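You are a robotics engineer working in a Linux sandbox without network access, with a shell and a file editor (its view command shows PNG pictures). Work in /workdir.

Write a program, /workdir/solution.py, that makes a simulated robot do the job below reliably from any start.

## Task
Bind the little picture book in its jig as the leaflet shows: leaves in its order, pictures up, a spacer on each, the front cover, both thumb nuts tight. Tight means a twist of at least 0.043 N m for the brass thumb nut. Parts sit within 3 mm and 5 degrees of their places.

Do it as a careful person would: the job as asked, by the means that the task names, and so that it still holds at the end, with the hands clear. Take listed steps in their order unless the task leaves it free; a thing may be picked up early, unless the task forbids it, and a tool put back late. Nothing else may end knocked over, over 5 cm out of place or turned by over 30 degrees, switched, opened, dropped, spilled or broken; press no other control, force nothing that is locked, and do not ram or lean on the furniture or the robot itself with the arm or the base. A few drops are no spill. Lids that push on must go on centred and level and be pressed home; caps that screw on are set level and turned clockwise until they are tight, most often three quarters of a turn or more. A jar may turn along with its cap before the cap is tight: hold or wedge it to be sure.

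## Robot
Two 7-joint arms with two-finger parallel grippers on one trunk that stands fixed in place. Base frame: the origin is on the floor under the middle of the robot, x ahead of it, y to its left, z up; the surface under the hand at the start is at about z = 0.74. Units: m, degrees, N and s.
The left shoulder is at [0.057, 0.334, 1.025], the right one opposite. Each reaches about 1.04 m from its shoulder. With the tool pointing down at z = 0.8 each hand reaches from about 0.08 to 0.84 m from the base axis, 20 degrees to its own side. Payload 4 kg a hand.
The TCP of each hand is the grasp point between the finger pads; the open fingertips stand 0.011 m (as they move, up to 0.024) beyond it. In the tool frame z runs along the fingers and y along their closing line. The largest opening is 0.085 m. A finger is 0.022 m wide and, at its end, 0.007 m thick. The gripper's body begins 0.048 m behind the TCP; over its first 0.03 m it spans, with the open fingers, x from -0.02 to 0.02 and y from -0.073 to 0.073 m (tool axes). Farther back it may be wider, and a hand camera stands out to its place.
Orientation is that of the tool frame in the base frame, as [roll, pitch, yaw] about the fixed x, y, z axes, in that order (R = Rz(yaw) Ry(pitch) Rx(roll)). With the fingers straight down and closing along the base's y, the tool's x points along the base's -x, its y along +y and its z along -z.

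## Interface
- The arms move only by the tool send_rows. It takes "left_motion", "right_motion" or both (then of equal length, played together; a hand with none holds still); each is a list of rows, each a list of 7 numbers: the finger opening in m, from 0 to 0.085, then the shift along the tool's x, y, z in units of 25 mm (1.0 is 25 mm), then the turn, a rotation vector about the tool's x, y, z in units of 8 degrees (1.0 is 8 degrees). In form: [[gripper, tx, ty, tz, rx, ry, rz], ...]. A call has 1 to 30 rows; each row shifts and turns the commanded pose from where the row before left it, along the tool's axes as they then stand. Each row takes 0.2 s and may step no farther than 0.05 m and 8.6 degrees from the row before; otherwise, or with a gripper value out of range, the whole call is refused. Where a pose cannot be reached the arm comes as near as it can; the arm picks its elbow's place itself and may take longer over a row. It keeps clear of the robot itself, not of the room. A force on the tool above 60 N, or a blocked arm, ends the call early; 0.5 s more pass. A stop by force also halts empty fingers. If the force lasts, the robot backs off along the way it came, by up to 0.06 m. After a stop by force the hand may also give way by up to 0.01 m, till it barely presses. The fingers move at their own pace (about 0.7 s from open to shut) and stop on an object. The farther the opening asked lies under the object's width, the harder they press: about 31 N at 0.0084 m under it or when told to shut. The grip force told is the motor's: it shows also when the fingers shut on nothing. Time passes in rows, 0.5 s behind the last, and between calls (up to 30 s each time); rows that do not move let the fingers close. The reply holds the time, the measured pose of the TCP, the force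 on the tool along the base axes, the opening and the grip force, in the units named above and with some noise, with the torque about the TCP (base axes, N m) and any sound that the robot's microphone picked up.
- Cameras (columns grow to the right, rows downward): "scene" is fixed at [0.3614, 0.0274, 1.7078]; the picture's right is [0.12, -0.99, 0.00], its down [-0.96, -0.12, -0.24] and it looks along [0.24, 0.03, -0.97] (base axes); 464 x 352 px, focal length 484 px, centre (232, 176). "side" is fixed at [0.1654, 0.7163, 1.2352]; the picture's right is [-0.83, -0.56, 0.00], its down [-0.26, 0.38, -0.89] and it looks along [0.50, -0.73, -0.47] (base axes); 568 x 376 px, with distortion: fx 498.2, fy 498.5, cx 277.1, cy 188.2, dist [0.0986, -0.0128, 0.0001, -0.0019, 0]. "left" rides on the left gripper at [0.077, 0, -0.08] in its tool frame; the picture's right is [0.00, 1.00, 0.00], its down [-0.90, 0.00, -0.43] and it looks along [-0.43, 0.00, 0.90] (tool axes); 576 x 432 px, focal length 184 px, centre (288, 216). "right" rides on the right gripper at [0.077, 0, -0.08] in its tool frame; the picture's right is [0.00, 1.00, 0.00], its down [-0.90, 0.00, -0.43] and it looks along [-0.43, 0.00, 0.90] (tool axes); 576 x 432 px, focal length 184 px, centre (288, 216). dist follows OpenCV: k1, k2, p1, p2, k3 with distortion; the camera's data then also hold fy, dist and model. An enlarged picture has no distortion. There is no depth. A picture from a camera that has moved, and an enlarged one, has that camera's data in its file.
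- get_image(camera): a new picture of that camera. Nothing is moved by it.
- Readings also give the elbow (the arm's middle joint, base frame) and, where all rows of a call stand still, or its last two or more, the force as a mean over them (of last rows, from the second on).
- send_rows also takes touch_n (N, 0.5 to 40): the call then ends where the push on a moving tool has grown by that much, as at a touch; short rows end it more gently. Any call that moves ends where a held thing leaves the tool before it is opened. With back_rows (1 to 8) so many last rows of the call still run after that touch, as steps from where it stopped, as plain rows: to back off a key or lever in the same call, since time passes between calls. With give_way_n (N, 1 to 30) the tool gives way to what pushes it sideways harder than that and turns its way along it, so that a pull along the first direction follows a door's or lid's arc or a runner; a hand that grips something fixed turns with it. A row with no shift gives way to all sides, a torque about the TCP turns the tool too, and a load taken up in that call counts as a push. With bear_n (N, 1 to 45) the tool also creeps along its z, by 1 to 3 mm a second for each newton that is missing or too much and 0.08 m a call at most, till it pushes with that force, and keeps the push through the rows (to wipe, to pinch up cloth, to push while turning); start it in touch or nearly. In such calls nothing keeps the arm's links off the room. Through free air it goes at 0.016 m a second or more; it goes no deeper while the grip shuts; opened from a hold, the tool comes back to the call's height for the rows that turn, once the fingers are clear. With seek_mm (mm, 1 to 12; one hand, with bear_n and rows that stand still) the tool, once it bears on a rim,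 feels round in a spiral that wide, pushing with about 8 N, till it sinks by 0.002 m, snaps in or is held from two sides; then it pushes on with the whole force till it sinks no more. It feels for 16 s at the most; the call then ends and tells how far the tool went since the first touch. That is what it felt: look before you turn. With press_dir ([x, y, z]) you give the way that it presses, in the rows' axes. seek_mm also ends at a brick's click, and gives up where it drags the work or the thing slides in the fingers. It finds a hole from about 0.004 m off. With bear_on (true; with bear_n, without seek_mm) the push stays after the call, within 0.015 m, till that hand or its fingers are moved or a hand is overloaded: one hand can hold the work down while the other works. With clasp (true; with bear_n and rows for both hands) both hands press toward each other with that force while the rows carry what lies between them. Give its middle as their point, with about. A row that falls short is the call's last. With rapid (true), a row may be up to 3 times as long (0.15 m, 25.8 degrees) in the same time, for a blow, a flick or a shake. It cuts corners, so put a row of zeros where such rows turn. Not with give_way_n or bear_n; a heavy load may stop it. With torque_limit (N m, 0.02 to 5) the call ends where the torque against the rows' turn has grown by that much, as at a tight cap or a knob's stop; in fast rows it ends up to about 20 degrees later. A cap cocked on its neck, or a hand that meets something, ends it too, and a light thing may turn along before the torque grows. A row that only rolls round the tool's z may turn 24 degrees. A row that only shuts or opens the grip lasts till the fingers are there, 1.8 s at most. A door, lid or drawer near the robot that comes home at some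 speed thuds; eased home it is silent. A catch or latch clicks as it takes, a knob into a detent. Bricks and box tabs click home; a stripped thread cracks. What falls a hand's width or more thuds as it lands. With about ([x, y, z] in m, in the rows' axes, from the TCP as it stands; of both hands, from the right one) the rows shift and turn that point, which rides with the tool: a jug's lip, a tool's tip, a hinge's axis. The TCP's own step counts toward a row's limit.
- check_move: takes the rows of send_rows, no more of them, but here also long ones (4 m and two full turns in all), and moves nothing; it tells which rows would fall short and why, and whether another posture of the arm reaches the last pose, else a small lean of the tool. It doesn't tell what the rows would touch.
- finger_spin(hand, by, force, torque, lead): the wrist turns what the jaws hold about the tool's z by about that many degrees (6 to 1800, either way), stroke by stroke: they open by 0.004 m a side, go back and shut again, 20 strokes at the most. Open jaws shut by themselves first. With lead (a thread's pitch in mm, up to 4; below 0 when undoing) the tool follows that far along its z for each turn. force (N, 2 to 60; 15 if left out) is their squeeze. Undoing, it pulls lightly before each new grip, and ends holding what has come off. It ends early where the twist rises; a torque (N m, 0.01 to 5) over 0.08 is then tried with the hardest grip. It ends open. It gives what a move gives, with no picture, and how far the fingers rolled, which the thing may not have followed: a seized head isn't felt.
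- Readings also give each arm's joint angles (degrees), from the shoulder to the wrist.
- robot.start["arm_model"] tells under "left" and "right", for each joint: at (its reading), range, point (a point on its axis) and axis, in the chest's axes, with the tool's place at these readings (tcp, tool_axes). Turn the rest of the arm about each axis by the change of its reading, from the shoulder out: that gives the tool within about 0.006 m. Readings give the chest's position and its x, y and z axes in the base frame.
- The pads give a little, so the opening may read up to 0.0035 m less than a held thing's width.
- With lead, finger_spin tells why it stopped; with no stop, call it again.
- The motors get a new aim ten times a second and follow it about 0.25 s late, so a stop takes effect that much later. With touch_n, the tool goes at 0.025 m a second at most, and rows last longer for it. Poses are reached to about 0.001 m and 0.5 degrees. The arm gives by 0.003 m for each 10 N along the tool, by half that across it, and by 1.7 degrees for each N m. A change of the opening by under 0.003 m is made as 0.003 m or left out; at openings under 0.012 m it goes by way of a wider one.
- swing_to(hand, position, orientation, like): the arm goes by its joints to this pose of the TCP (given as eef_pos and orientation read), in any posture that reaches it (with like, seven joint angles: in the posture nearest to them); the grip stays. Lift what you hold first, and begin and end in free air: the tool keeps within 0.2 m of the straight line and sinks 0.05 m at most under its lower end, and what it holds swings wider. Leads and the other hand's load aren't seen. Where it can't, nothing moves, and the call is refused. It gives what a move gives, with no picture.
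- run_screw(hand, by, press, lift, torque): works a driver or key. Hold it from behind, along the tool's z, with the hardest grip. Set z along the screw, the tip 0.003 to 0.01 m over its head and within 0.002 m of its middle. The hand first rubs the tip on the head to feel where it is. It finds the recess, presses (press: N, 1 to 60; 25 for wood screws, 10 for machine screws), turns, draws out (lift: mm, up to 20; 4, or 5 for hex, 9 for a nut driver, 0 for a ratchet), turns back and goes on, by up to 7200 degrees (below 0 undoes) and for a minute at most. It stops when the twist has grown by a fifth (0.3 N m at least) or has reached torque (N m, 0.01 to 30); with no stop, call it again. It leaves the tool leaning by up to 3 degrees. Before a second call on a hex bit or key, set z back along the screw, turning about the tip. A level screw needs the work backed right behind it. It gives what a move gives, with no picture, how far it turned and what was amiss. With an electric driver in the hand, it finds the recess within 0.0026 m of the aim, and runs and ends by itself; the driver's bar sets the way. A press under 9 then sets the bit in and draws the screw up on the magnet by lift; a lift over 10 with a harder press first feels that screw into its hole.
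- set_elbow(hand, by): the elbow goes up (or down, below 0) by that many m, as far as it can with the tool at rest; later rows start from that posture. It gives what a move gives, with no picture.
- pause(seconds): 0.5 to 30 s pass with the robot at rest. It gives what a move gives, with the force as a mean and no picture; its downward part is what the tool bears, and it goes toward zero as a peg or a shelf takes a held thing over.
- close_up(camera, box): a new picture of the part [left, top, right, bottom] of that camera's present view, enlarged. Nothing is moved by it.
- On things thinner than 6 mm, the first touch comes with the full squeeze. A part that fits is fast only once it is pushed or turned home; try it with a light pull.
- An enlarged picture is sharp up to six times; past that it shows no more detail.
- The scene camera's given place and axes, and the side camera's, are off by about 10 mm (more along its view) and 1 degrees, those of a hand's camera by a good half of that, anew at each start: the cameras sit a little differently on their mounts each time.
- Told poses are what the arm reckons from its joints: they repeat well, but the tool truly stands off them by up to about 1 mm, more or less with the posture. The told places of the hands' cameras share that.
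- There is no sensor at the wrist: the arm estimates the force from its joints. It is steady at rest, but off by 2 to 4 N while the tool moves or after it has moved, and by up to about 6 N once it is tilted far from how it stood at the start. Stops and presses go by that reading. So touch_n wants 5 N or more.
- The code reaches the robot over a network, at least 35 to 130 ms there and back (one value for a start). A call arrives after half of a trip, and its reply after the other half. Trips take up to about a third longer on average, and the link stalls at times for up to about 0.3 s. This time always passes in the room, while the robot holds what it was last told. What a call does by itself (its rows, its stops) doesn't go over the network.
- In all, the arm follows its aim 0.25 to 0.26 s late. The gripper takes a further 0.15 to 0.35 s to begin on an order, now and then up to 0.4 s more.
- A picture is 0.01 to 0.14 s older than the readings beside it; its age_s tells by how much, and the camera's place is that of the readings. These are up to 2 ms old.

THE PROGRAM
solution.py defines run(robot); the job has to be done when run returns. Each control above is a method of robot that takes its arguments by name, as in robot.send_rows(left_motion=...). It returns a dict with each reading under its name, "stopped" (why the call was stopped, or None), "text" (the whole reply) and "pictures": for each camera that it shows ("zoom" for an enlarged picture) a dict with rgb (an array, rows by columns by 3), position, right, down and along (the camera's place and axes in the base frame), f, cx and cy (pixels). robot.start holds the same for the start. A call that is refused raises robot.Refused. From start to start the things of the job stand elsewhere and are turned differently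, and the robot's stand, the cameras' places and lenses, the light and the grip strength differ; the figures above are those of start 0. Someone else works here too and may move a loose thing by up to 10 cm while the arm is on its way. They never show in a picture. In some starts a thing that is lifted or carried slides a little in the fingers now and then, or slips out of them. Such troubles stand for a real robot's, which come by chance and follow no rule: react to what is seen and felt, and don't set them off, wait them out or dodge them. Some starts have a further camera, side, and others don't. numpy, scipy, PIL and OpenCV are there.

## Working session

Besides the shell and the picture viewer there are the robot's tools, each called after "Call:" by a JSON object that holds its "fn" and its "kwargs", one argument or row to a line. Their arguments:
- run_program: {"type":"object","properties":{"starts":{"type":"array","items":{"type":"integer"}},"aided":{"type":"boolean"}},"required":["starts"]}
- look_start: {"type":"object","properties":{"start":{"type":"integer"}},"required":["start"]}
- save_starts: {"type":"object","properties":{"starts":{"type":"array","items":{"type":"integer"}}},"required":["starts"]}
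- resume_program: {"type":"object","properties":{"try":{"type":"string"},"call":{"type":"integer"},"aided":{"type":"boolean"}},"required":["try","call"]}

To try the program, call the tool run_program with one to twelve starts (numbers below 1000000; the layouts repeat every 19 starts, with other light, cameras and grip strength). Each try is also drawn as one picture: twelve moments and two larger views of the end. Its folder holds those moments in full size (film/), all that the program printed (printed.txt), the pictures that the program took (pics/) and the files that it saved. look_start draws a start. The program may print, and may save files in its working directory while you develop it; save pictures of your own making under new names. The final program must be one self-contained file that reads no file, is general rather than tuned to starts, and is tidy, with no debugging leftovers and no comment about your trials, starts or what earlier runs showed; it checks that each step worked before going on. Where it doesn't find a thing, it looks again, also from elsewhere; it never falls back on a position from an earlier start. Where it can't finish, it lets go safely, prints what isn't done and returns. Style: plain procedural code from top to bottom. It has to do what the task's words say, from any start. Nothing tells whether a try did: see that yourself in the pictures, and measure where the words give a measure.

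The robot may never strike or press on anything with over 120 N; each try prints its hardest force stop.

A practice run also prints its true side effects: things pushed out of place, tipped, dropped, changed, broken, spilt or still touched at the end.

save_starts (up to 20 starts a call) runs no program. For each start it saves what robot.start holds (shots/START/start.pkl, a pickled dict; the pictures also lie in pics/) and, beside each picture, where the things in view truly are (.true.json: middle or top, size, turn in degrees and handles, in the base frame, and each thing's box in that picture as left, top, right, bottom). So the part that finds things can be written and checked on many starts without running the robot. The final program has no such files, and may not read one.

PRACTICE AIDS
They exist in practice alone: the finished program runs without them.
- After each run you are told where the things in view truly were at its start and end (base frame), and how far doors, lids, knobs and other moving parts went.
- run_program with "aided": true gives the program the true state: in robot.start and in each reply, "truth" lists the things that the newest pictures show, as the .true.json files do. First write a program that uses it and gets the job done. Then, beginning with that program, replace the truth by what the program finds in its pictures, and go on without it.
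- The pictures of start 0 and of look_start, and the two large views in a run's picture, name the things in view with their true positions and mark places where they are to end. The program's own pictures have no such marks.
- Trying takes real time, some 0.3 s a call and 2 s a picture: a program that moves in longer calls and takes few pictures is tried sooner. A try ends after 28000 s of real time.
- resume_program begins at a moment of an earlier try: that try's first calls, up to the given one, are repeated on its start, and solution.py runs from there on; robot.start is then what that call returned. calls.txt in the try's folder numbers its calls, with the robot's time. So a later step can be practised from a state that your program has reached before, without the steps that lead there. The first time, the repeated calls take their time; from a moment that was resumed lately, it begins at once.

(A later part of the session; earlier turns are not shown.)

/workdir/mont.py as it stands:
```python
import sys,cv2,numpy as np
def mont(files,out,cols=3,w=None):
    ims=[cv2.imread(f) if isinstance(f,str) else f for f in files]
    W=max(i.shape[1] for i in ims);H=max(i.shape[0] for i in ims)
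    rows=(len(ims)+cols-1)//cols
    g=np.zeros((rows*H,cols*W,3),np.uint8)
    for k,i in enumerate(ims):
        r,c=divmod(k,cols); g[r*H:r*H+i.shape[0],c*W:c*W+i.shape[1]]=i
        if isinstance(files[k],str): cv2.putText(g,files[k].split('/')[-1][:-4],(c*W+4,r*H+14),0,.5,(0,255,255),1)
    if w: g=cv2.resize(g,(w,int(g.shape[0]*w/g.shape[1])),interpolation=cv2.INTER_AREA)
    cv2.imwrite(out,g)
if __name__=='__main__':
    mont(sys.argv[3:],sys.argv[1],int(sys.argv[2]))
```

```bash
cd /workdir; cut -c1-230 runs/005_start13/printed.txt
```

```text
8.8 [-40.3, 26.4, -64.3, 97.7, 24.8, 71.8, -29.6] [0.4505, 0.3003, 0.9997] None chest axes: [[1.0, 0.0, 0.0], [0.0, 1.0, 0.0], [0.0, 0.0, 1.0]]
 right t 11.8 p [ 0.3987 -0.4     1.0505] err mm [-1.3  0.   0.5] deg [ 0.1 -0.2  0. ] F [-0.1, 0.3, 1.6] T [0.03, -0.03, 0.07] w 0.0852 0.1 q [-67  16 -68  98  15  76 175] 
 left t 14.3 p [0.5245 0.1836 0.8459] err mm [ 0.5 -0.4 -0.1] deg [-0.1  0.   0. ] F [-1.6, 0.9, 0.9] T [-0.04, -0.39, -0.09] w 0.0852 0.1 q [-11  47 -49  94  40  58 -50] 
 left t 17.2 p [0.5239 0.1837 0.8458] err mm [-0.1 -0.3 -0.2] deg [-0.2 -0.1 -0. ] F [-3.3, 1.3, 1.9] T [-0.11, -0.58, -0.02] w 0.0852 0.1 q [-17  53 -62  94  51  66   1] 
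 left t 20.2 p [0.524  0.1835 0.8454] err mm [ 0.  -0.5 -0.6] deg [-0.2 -0.1  0. ] F [-1.4, 1.9, 0.7] T [-0.2, -0.44, 0.04] w 0.0852 0.1 q [-20  61 -73  93  60  74  55] 
 left t 23.1 p [0.5242 0.1839 0.8466] err mm [ 0.2 -0.1  0.6] deg [ 0.   0.1 -0.1] F [-2.9, 0.2, -0.8] T [0.09, -0.63, -0.07] w 0.0852 0.1 q [-21  67 -82  93  67  82 111] 
 left t 27.3 p [0.5245 0.1837 0.8461] err mm [ 0.5 -0.3  0.1] deg [-0.   0.1  0.1] F [-2.5, 0.5, 4.2] T [0.22, -0.41, -0.1] w 0.0852 0.1 q [-30  60 -73  97  52  59  36] 
 left t 29.4 p [0.5239 0.1838 0.8455] err mm [-0.1 -0.2 -0.5] deg [ 0.1 -0.1 -0. ] F [-1.7, -0.2, 1.2] T [0.02, -0.37, -0.07] w 0.0852 0.0 q [ -4  56 -58  88  57  80  24] 
 left t 33.5 p [0.4839 0.2236 0.9063] err mm [-0.1 -0.4  0.3] deg [-0.2 -0.2 -0. ] F [-1.3, 0.4, 1.2] T [-0.01, -0.27, 0.03] w 0.0852 0.2 q [-19  36 -51 100  32  60 -43] 
 left t 35.6 p [0.5244 0.184  0.846 ] err mm [0.4 0.  0. ] deg [-0.1  0.2 -0.1] F [-1.1, 2.6, 1.7] T [-0.29, -0.21, -0.19] w 0.0852 0.0 q [  1  33 -29 114  55  28 -72] 
 left t 38.9 p [0.5241 0.1835 0.8462] err mm [ 0.1 -0.5  0.2] deg [-0.  -0.1  0.1] F [-1.3, 1.7, -0.4] T [-0.35, -0.33, -0.01] w 0.0852 0.1 q [  0  40 -27  94  22  51 -96] 
 left t 41.9 p [0.5043 0.1835 0.8065] err mm [ 0.3 -0.5  0.5] deg [-0.1  0.  -0.2] F [-1.6, 0.1, 0.9] T [0.02, -0.32, -0.07] w 0.0852 0.1 q [ -7  46 -41 100  39  49 -51] 
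 left t 45.6 p [0.5896 0.0803 0.8504] err mm [-0.4  0.3  0.4] deg [-0.2  0.2  0.2] F [-2.2, 1.5, -0.2] T [-0.23, -0.43, -0.02] w 0.0852 0.0 q [  0  61 -60  70  51  76  33] 
same left t 46.5 p [0.5896 0.0803 0.8507] err mm [-0.4  0.3  0.7] deg [-0.2  0.2  0.3] F [-2.2, 1.5, -0.2] T [-0.23, -0.44, -0.02] w 0.0852 0.1 q [  0  61 -60  70  51  76  33] 
same left t 47.3 p [0.5896 0.0803 0.8506] err mm [-0.4  0.3  0.6] deg [-0.2  0.2  0.3] F [-2.3, 1.5, -0.3] T [-0.23, -0.45, -0.02] w 0.0852 0.0 q [  0  61 -60  70  51  76  33] 
same left t 48.1 p [0.5896 0.0803 0.8506] err mm [-0.4  0.3  0.6] deg [-0.2  0.2  0.3] F [-2.3, 1.7, -0.3] T [-0.26, -0.44, -0.02] w 0.0852 0.1 q [  0  61 -60  70  51  76  33] 
[0.2, 0, 0] left t 49.0 p [0.5908 0.0802 0.8504] err mm [0.6 0.2 0.4] deg [-0.2  0.2  0.3] F [-2.6, 0.9, 0.5] T [-0.15, -0.49, -0.05] w 0.0852 0.0 q [  0  61 -60  69  51  76  33] 
[0.4, 0, 0] left t 49.8 p [0.5908 0.0803 0.8505] err mm [0.4 0.3 0.5] deg [-0.2  0.2  0.3] F [-2.7, 0.8, 0.7] T [-0.13, -0.5, -0.05] w 0.0852 0.2 q [  0  61 -60  69  51  76  33] 
[0.6, 0, 0] left t 50.7 p [0.5908 0.0802 0.8505] err mm [0.2 0.2 0.5] deg [-0.2  0.2  0.3] F [-2.7, 0.8, 0.4] T [-0.14, -0.5, -0.04] w 0.0852 0.2 q [  0  61 -60  69  51  76  33] 
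[0.3, 0, 0] left t 51.5 p [0.5908 0.0803 0.8505] err mm [0.5 0.3 0.5] deg [-0.2  0.2  0.3] F [-2.7, 1.0, 0.5] T [-0.16, -0.5, -0.05] w 0.0852 0.0 q [  0  61 -60  69  51  76  33] 
[0, 0, 0] left t 52.4 p [0.5908 0.0803 0.8505] err mm [0.8 0.3 0.5] deg [-0.2  0.2  0.3] F [-2.7, 0.7, 0.5] T [-0.11, -0.5, -0.05] w 0.0852 0.2 q [  0  61 -60  69  51  76  33] 
[0, 0.3, 0] left t 53.2 p [0.5908 0.0803 0.8505] err mm [0.8 0.  0.5] deg [-0.2  0.2  0.3] F [-2.7, 0.8, 0.5] T [-0.13, -0.5, -0.05] w 0.0852 0.1 q [  0  61 -60  69  51  76  33] 
[0, 0.6, 0] left t 54.0 p [0.5908 0.0803 0.8505] err mm [ 0.8 -0.3  0.5] deg [-0.2  0.2  0.3] F [-2.7, 0.8, 0.5] T [-0.14, -0.5, -0.05] w 0.0852 0.0 q [  0  61 -60  69  51  76  33] 
[0, 0.3, 0] left t 54.9 p [0.5908 0.0802 0.8505] err mm [ 0.8 -0.1  0.5] deg [-0.2  0.2  0.3] F [-2.7, 0.8, 0.6] T [-0.14, -0.5, -0.05] w 0.0852 0.0 q [  0  61 -60  69  51  76  33] 
[0, 0, 0] left t 55.7 p [0.5908 0.0803 0.8505] err mm [0.8 0.3 0.5] deg [-0.2  0.2  0.3] F [-2.7, 0.8, 0.6] T [-0.13, -0.5, -0.04] w 0.0852 0.0 q [  0  61 -60  69  51  76  33] 
[0, 0, -1] left t 56.6 p [0.5905 0.0801 0.8491] err mm [0.5 0.1 0.1] deg [-0.2  0.2  0.3] F [-2.6, 0.9, 1.1] T [-0.13, -0.51, -0.05] w 0.0852 0.0 q [  0  61 -60  70  51  76  33] 
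[0, 0, -3] left t 57.4 p [0.5906 0.0802 0.8471] err mm [0.6 0.2 0.1] deg [-0.2  0.2  0.3] F [-3.1, 0.9, 1.6] T [-0.13, -0.61, -0.03] w 0.0852 0.1 q [  0  61 -59  70  51  75  33] 
[0, 0, -10] left t 58.5 p [0.5901 0.0791 0.8408] err mm [ 0.1 -0.9  0.8] deg [-0.3  0.2  0.3] F [-2.9, 0.6, 1.7] T [-0.07, -0.64, 0.08] w 0.0852 0.1 q [  0  62 -60  70  52  75  33] 
[0, 0, -20] left t 59.3 p [0.5904 0.0798 0.8307] err mm [ 0.4 -0.2  0.7] deg [-0.2  0.2  0.3] F [-2.2, 1.5, 2.6] T [-0.17, -0.5, -0.02] w 0.0852 0.0 q [  0  63 -59  70  52  74  32] 
[0, 0, 0] left t 60.1 p [0.5907 0.0802 0.8505] err mm [0.7 0.2 0.5] deg [-0.2  0.2  0.3] F [-2.3, 1.3, 0.1] T [-0.17, -0.38, 0.01] w 0.0852 0.2 q [  0  61 -60  70  51  76  33] 
 left t 61.6 p [0.61   0.0666 0.8306] err mm [ 0.  -0.4  0.6] deg [-0.2  0.2  0.3] F [-3.9, 0.4, 0.6] T [-0.06, -0.52, -0.05] w 0.0852 0.0 q [  3  65 -58  64  52  76  35] 
 left t 64.0 p [0.6098 0.0667 0.8307] err mm [-0.2 -0.3  0.7] deg [ 0.  -0.1  0. ] F [-1.6, 1.8, 1.8] T [0.19, -0.23, -0.01] w 0.0852 0.0 q [-16  70 -71  77  48  57  42] 
 left t 66.5 p [0.6106 0.147  0.8303] err mm [0.6 0.  0.3] deg [ 0.  0. -0.] F [-2.4, 0.1, 0.5] T [-0.03, -0.38, -0.04] w 0.0852 0.1 q [ -8  62 -60  72  53  74  38] 
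 left t 70.5 p [0.5704 0.0866 0.8309] err mm [ 0.4 -0.4  0.9] deg [-0.2  0.1  0. ] F [-1.3, 1.1, 1.2] T [-0.03, -0.33, 0.03] w 0.0852 0.1 q [  4  54 -42  76  37  64 -51] 
 left t 73.4 p [0.5703 0.1269 0.8302] err mm [ 0.3 -0.1  0.2] deg [-0.1 -0.1  0.2] F [-2.0, -0.1, -0.8] T [0.02, -0.36, -0.03] w 0.0852 0.0 q [ -4  56 -52  80  46  66 -10] 
 left t 78.5 p [0.61   0.0871 0.8302] err mm [0.  0.1 0.2] deg [-0.   0.2  0.1] F [-2.2, 0.2, 1.5] T [0.04, -0.4, 0.03] w 0.0852 0.0 q [ -3  71 -73  66  65  83 121] 
 left t 86.8 p [0.6099 0.0669 0.8304] err mm [-0.1 -0.1  0.4] deg [-0.1  0.2 -0.2] F [-2.1, 1.0, 1.1] T [-0.24, -0.36, 0.0] w 0.0852 0.0 q [  12   56  -31   65   27   66 -102] 
 left t 92.8 p [0.6094 0.1063 0.8455] err mm [-0.6 -0.7  0.5] deg [0.1 0.2 0.2] F [-2.3, -0.6, 0.4] T [-0.1, -0.4, -0.09] w 0.0852 0.1 q [ 13  65 -50  55  58  93  35] 
 left t 95.0 p [0.4782 0.0733 0.8559] err mm [-0.8  0.3  0.9] deg [ 0.1 -0.3  0.1] F [-1.9, 0.7, 0.7] T [-0.01, -0.36, -0.08] w 0.0852 0.0 q [ -2  53 -62  92  51  67  18] 
 left t 96.5 p [0.4788 0.0728 0.8057] err mm [-0.2 -0.2  0.7] deg [ 0.1 -0.1  0.1] F [-2.0, 1.0, 0.5] T [-0.21, -0.43, -0.03] w 0.0852 0.1 q [ -1  57 -60  94  55  62  15] 
 left t 97.8 p [0.4785 0.0729 0.8559] err mm [-0.5 -0.1  0.9] deg [ 0.  -0.2  0.1] F [-1.1, 1.1, 0.7] T [-0.18, -0.11, -0.1] w 0.0852 0.1 q [ -2  54 -64  92  51  68  17] 
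 left t 99.4 p [0.478  0.1231 0.8055] err mm [-1.   0.1  0.5] deg [ 0.1 -0.1  0.1] F [-2.1, -0.6, 0.9] T [0.11, -0.48, 0.07] w 0.0852 0.1 q [ -8  56 -60 100  56  60  17] 
 left t 101.2 p [0.4786 0.0729 0.8554] err mm [-0.4 -0.1  0.4] deg [ 0.  -0.1  0. ] F [-2.6, 1.2, 0.9] T [0.12, -0.34, 0.05] w 0.0852 0.0 q [-24  60 -74 104  52  46  25] 
 left t 102.6 p [0.4785 0.0725 0.8052] err mm [-0.5 -0.5  0.2] deg [-0.1 -0.1  0. ] F [-3.0, -0.6, 2.6] T [0.43, -0.43, 0.1] w 0.0852 0.0 q [-22  63 -68 106  57  39  23] 
 left t 106.6 p [0.4784 0.072  0.8558] err mm [-0.6 -1.   0.8] deg [-0.   0.1  0.1] F [-2.0, -0.3, 1.3] T [0.13, -0.35, -0.04] w 0.0852 0.1 q [  7  43 -41  92  32  57 -58] 
 left t 108.0 p [0.4481 0.0727 0.8052] err mm [-0.9 -0.3  0.2] deg [ 0.1  0.1 -0. ] F [-1.3, 0.5, 1.4] T [0.0, -0.38, 0.0] w 0.0852 0.1 q [  9  46 -39 100  37  48 -65] 
 left t 111.4 p [ 0.4712 -0.0853  0.8463] err mm [ 0.2 -0.3  0.3] deg [ 0.3  0.2 -0.2] F [-2.1, 1.5, -0.3] T [-0.16, -0.32, -0.05] w 0.0852 0.0 q [ 21  61 -58  70  50  75  14] 
 left t 112.8 p [ 0.4709 -0.0855  0.7959] err mm [-0.1 -0.5 -0.1] deg [0.3 0.2 0. ] F [-1.8, -0.1, 1.7] T [0.0, -0.42, -0.07] w 0.0852 0.0 q [ 21  64 -56  72  53  70  12] 
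 left t 114.2 p [ 0.4709 -0.0855  0.8463] err mm [-0.1 -0.5  0.3] deg [ 0.1  0.  -0. ] F [-1.5, 0.3, 1.2] T [-0.05, -0.28, -0.05] w 0.0852 0.0 q [ 21  60 -57  70  50  74  14] 
 left t 115.8 p [ 0.4702 -0.0255  0.7963] err mm [-0.8 -0.5  0.3] deg [ 0.1  0.  -0. ] F [-1.9, 0.5, 1.9] T [-0.04, -0.3, 0.02] w 0.0852 0.0 q [ 13  61 -56  83  54  65  11] 
 left t 117.4 p [ 0.4712 -0.085   0.8464] err mm [0.2 0.  0.4] deg [-0.1 -0.1  0.4] F [-1.1, 0.7, 0.2] T [-0.12, -0.34, 0.0] w 0.0852 0.0 q [ 37  67 -48  47  51  98  19] 
 left t 118.9 p [ 0.4707 -0.0852  0.7957] err mm [-0.3 -0.2 -0.3] deg [ 0.  -0.2  0.2] F [-2.8, 0.2, 0.9] T [-0.25, -0.59, -0.09] w 0.0852 0.1 q [ 36  71 -48  49  53  94  17] 
 left t 121.1 p [0.5398 0.0393 0.8505] err mm [-0.2 -0.7  0.5] deg [-0.1  0.  -0.2] F [-2.3, -0.7, 0.8] T [0.2, -0.48, -0.09] w 0.0 16.1 q [  4  59 -60  76  50  73  25] 
 left t 122.3 p [0.54   0.0393 0.772 ] err mm [ 0.  -0.7  0. ] deg [ 0.1 -0.  -0.1] F [-1.8, 0.9, 1.7] T [-0.08, -0.36, 0.05] w 0.0 16.1 q [  5  65 -56  79  55  65  22] 
 left t 126.5 p [0.5703 0.0376 0.7748] err mm [-4.7 -2.4  2.8] deg [ 0.1  0.2 -0.2] F [-10.5, 0.3, 7.8] T [0.17, -0.46, 0.01] w 0.0 16.5 q [  6  67 -55  72  54  68  27] 
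[{'name': 'binding jig', 'centre': [0.626, 0.039, 0.751], 'size': [0.152, 0.09, 0.021], 'yaw': -90.0, 'tilt': 0, 'foot_top_z': [0.74, 0.761]}]
 left t 127.7 p [0.5444 0.0422 0.769 ] err mm [ 4.4  2.2 -3. ] deg [-0.  -0.3  0.1] F [-1.1, 0.1, 0.5] T [0.06, -0.18, -0.1] w 0.0 16.5 q [  5  65 -55  79  55  64  23] 
 left t 130.8 p [0.4992 0.0994 0.9004] err mm [-0.8 -0.6  0.4] deg [-0.1 -0.1  0.4] F [-1.6, 0.6, 0.2] T [-0.05, -0.39, -0.03] w 0.0 16.2 q [  2  41 -44  88  31  64 -53] 
```

```bash
cd /workdir; cp runs/005_start13/D.pkl D13.pkl; python3 -c "
import pickle
from mont import mont
D=pickle.load(open('D13.pkl','rb'))
mont([d[4]['rgb'][:,:,::-1] for d in D if d[0]=='post']+[d[4]['rgb'][:,:,::-1] for d in D if d[0]=='jig'][:1],'v/a.png',3)
mont([d[4]['rgb'][:,:,::-1] for d in D if d[0] in('spacer','nut')]+[d[4]['rgb'][:,:,::-1] for d in D if d[0]=='jig'][5:7],'v/b.png',3)
"; ls runs/005_start13/pics/*.png | tail -5; python3 mont.py v/c.png 3 $(ls runs/005_start13/pics/*.png | tail -5 | grep -v right)
```

```text
runs/005_start13/pics/146_side.png
runs/005_start13/pics/147_side.png
runs/005_start13/pics/148_zoom.png
runs/005_start13/pics/149_right.png
runs/005_start13/pics/150_zoom.png
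```

View /workdir/v/a.png

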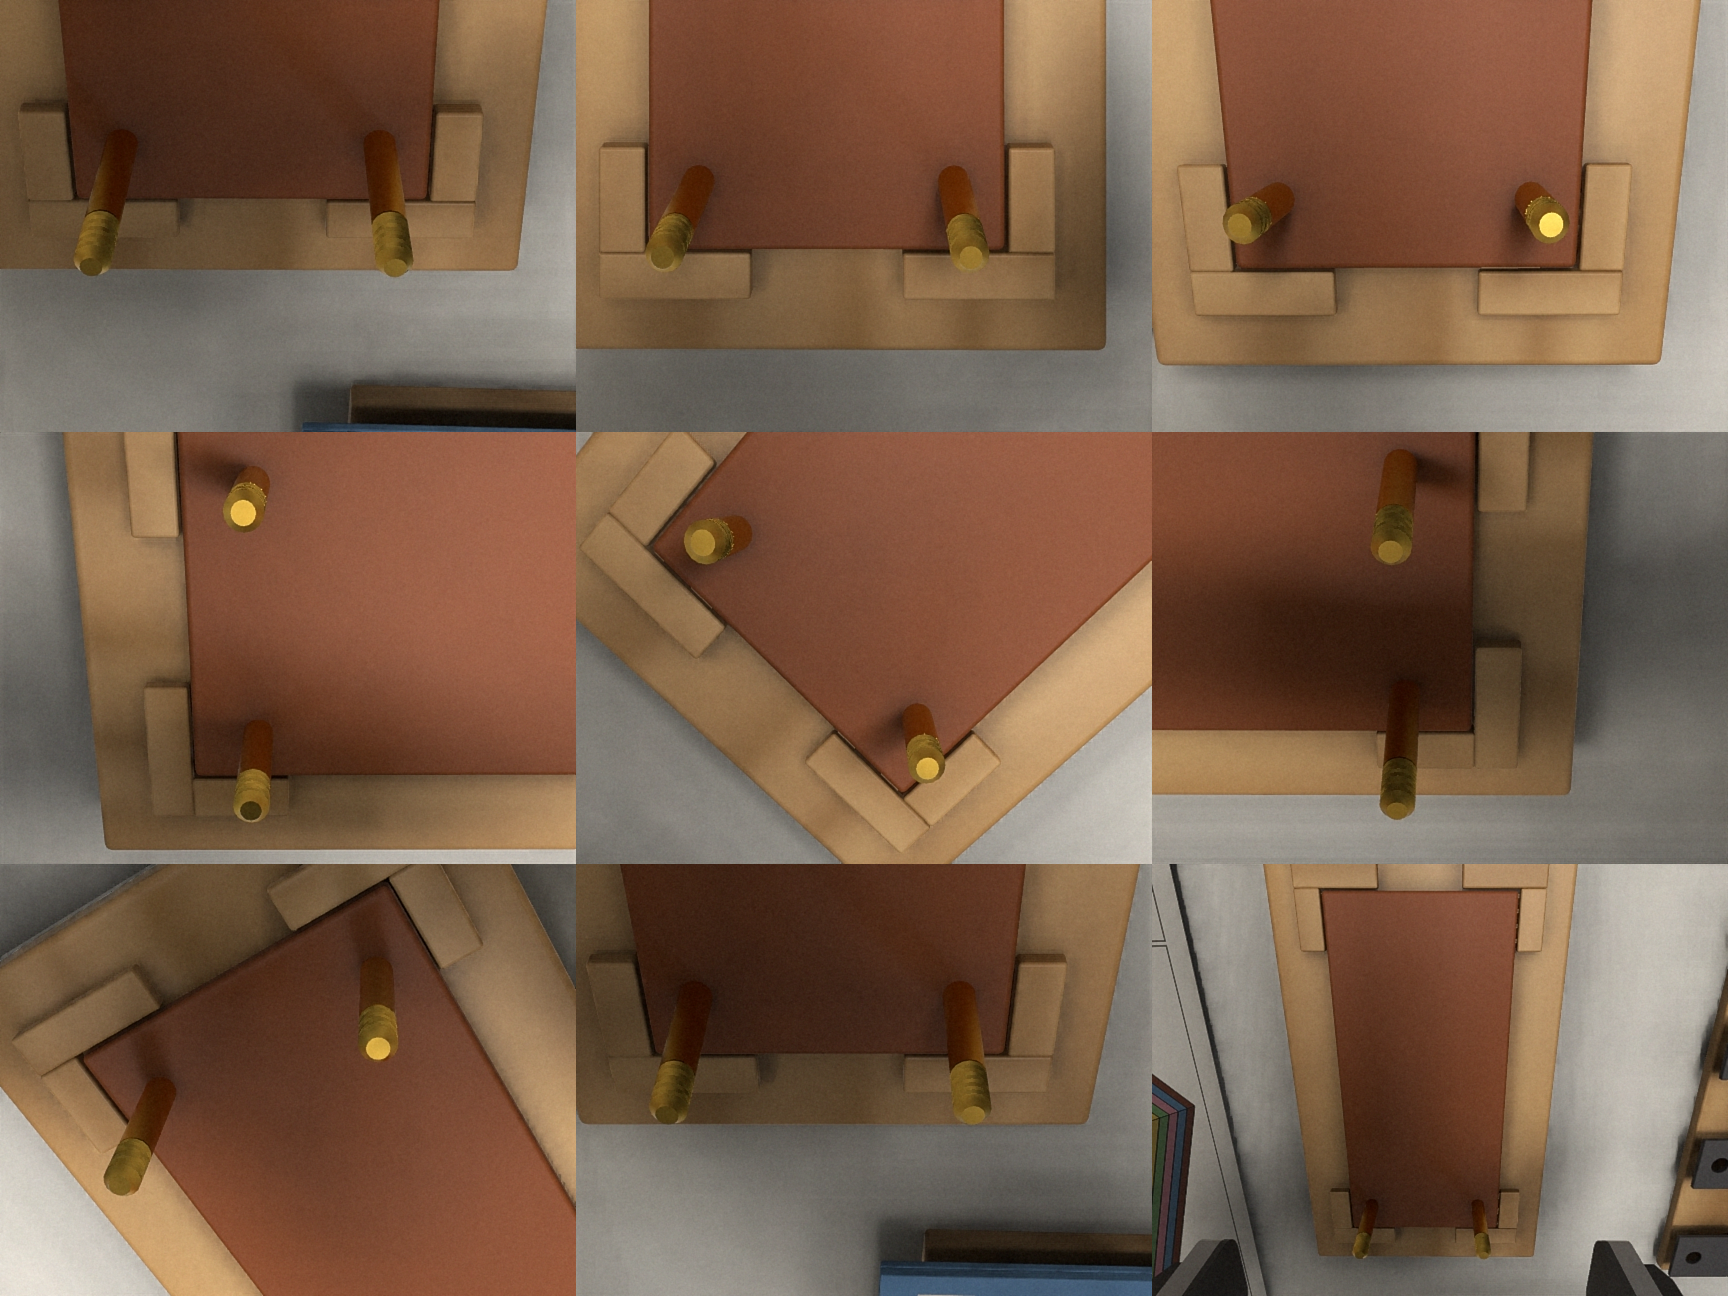

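View /workdir/v/b.png

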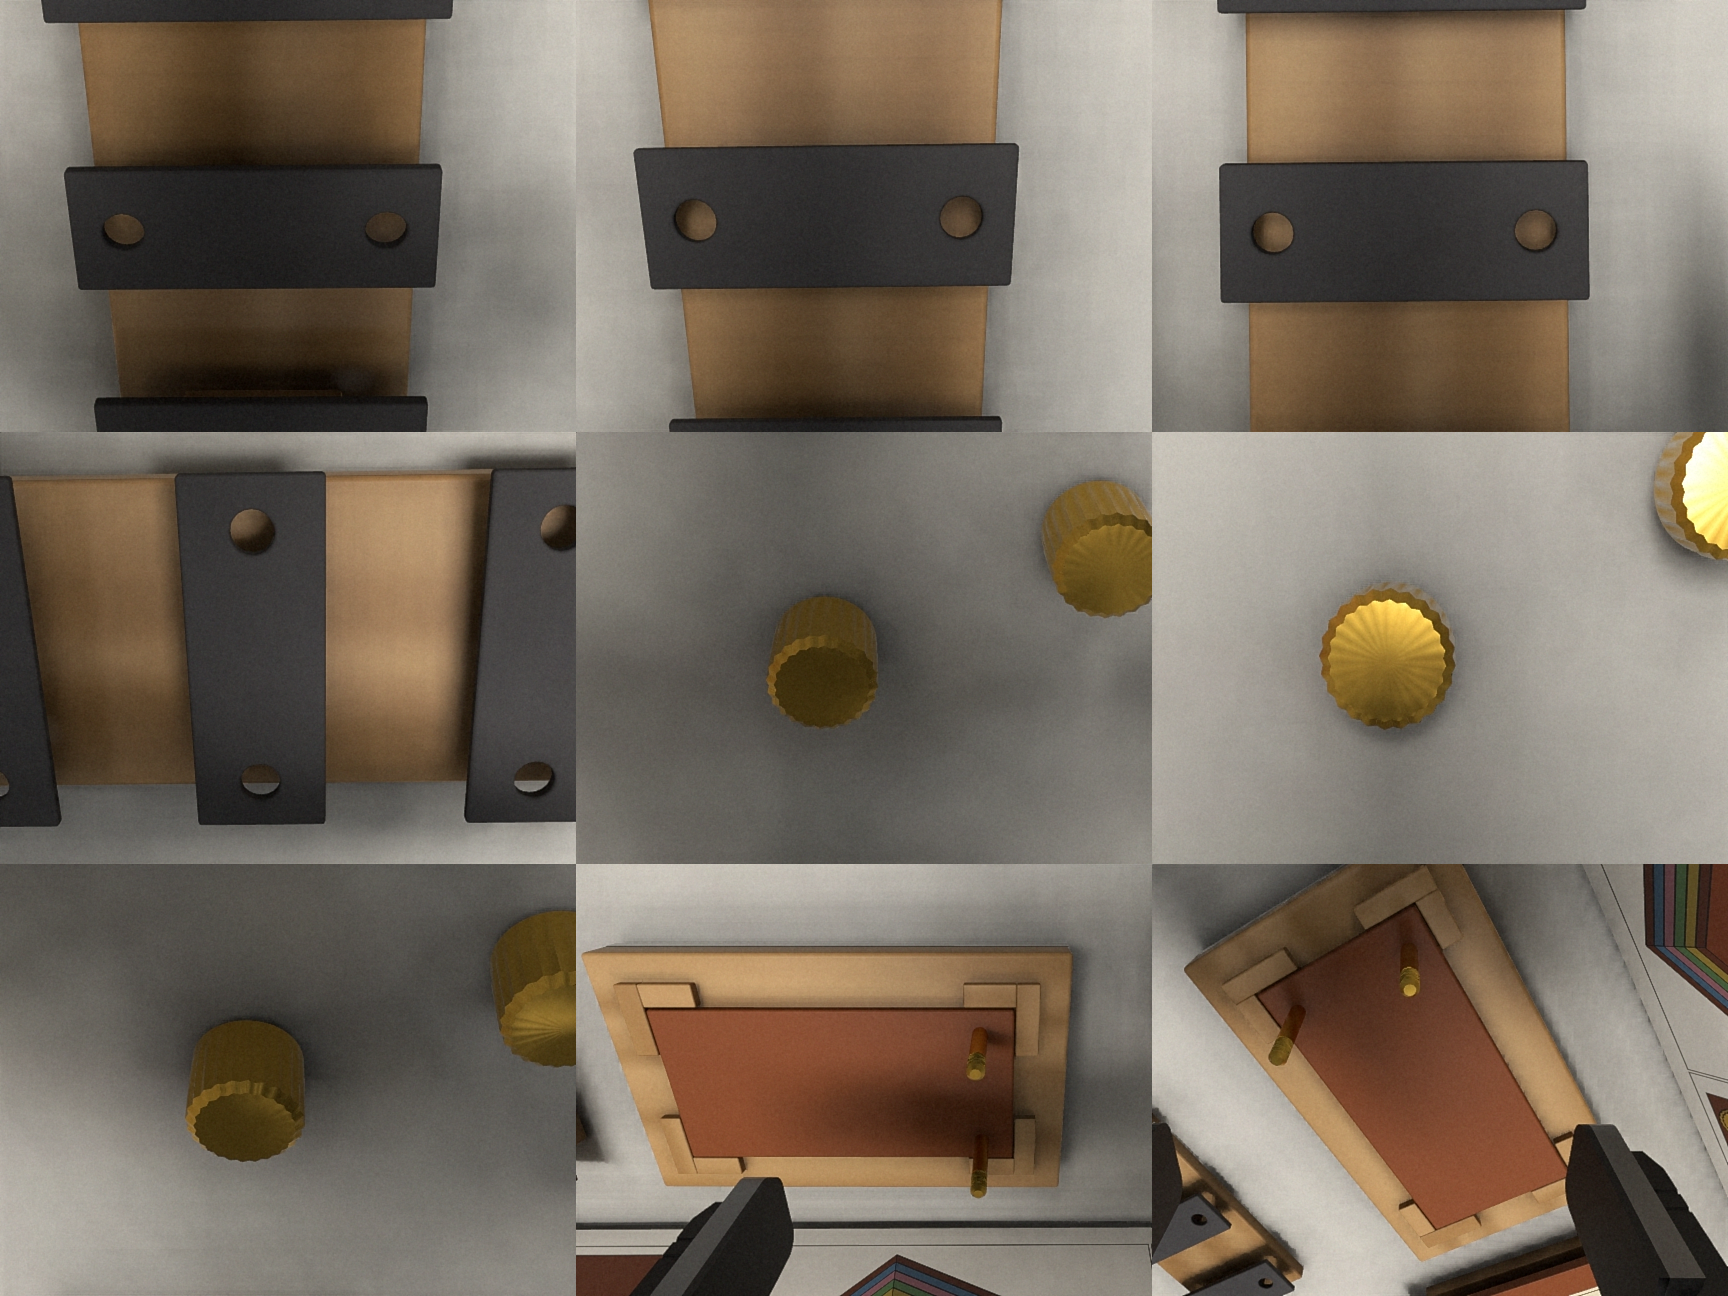

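View /workdir/v/c.png

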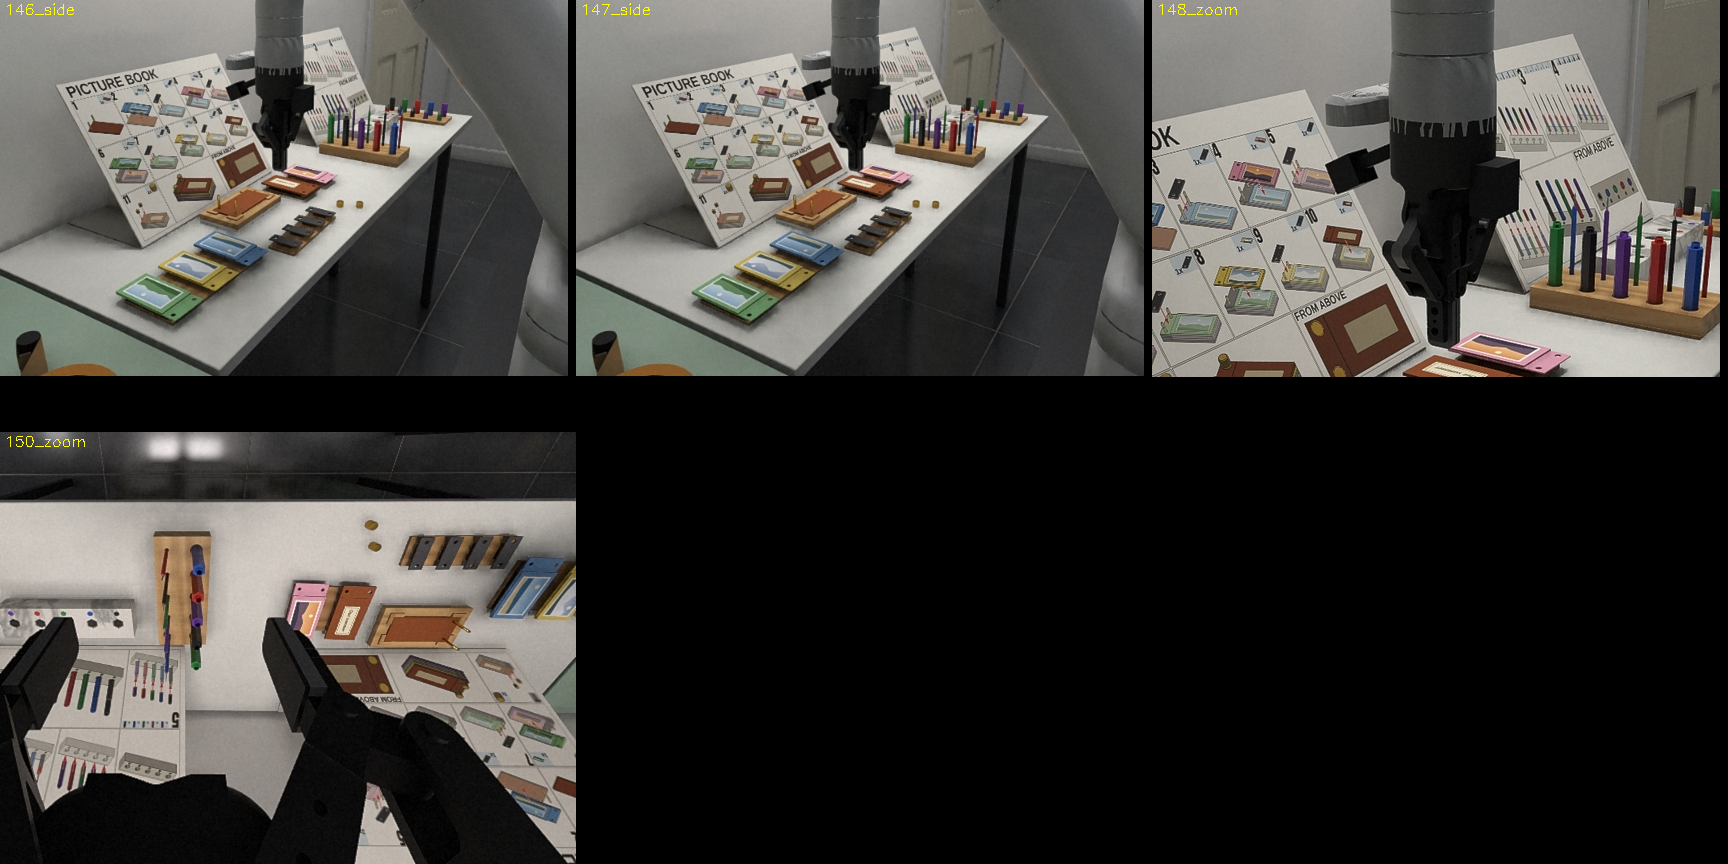

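```bash
cd /workdir; python3 -c "
import pickle,numpy as np,cv2
from mont import mont
from lib0 import *
D=pickle.load(open('D13.pkl','rb'))
mont([d[4]['rgb'][:,:,::-1] for d in D if d[0]=='blue'][:9],'v/a.png',3)
for d in D[:3]:
    p,R=d[2]; c=d[3]
    print(R.T@(c['position']-p),R.T@c['along'],R.T@c['right'],c['f'],d[4]['f'],d[4]['cx'],d[4]['cy'],d[4]['position']-c['position'])
"
```

```text
[ 0.0767 -0.0001 -0.079 ] [-0.4304  0.0003  0.9026] [0.0008 1.     0.    ] 183.6 535.9 289.5 280.2 [0.     0.     0.0001]
[ 0.0765 -0.0002 -0.0791] [-0.4297  0.0008  0.903 ] [ 0.0016  1.     -0.0001] 183.6 550.8 342.0 252.0 [0.0001 0.     0.0001]
[ 0.0766 -0.0003 -0.0792] [-0.4298  0.0002  0.903 ] [-0.      1.     -0.0002] 183.6 574.8 338.1 197.2 [0. 0. 0.]
```

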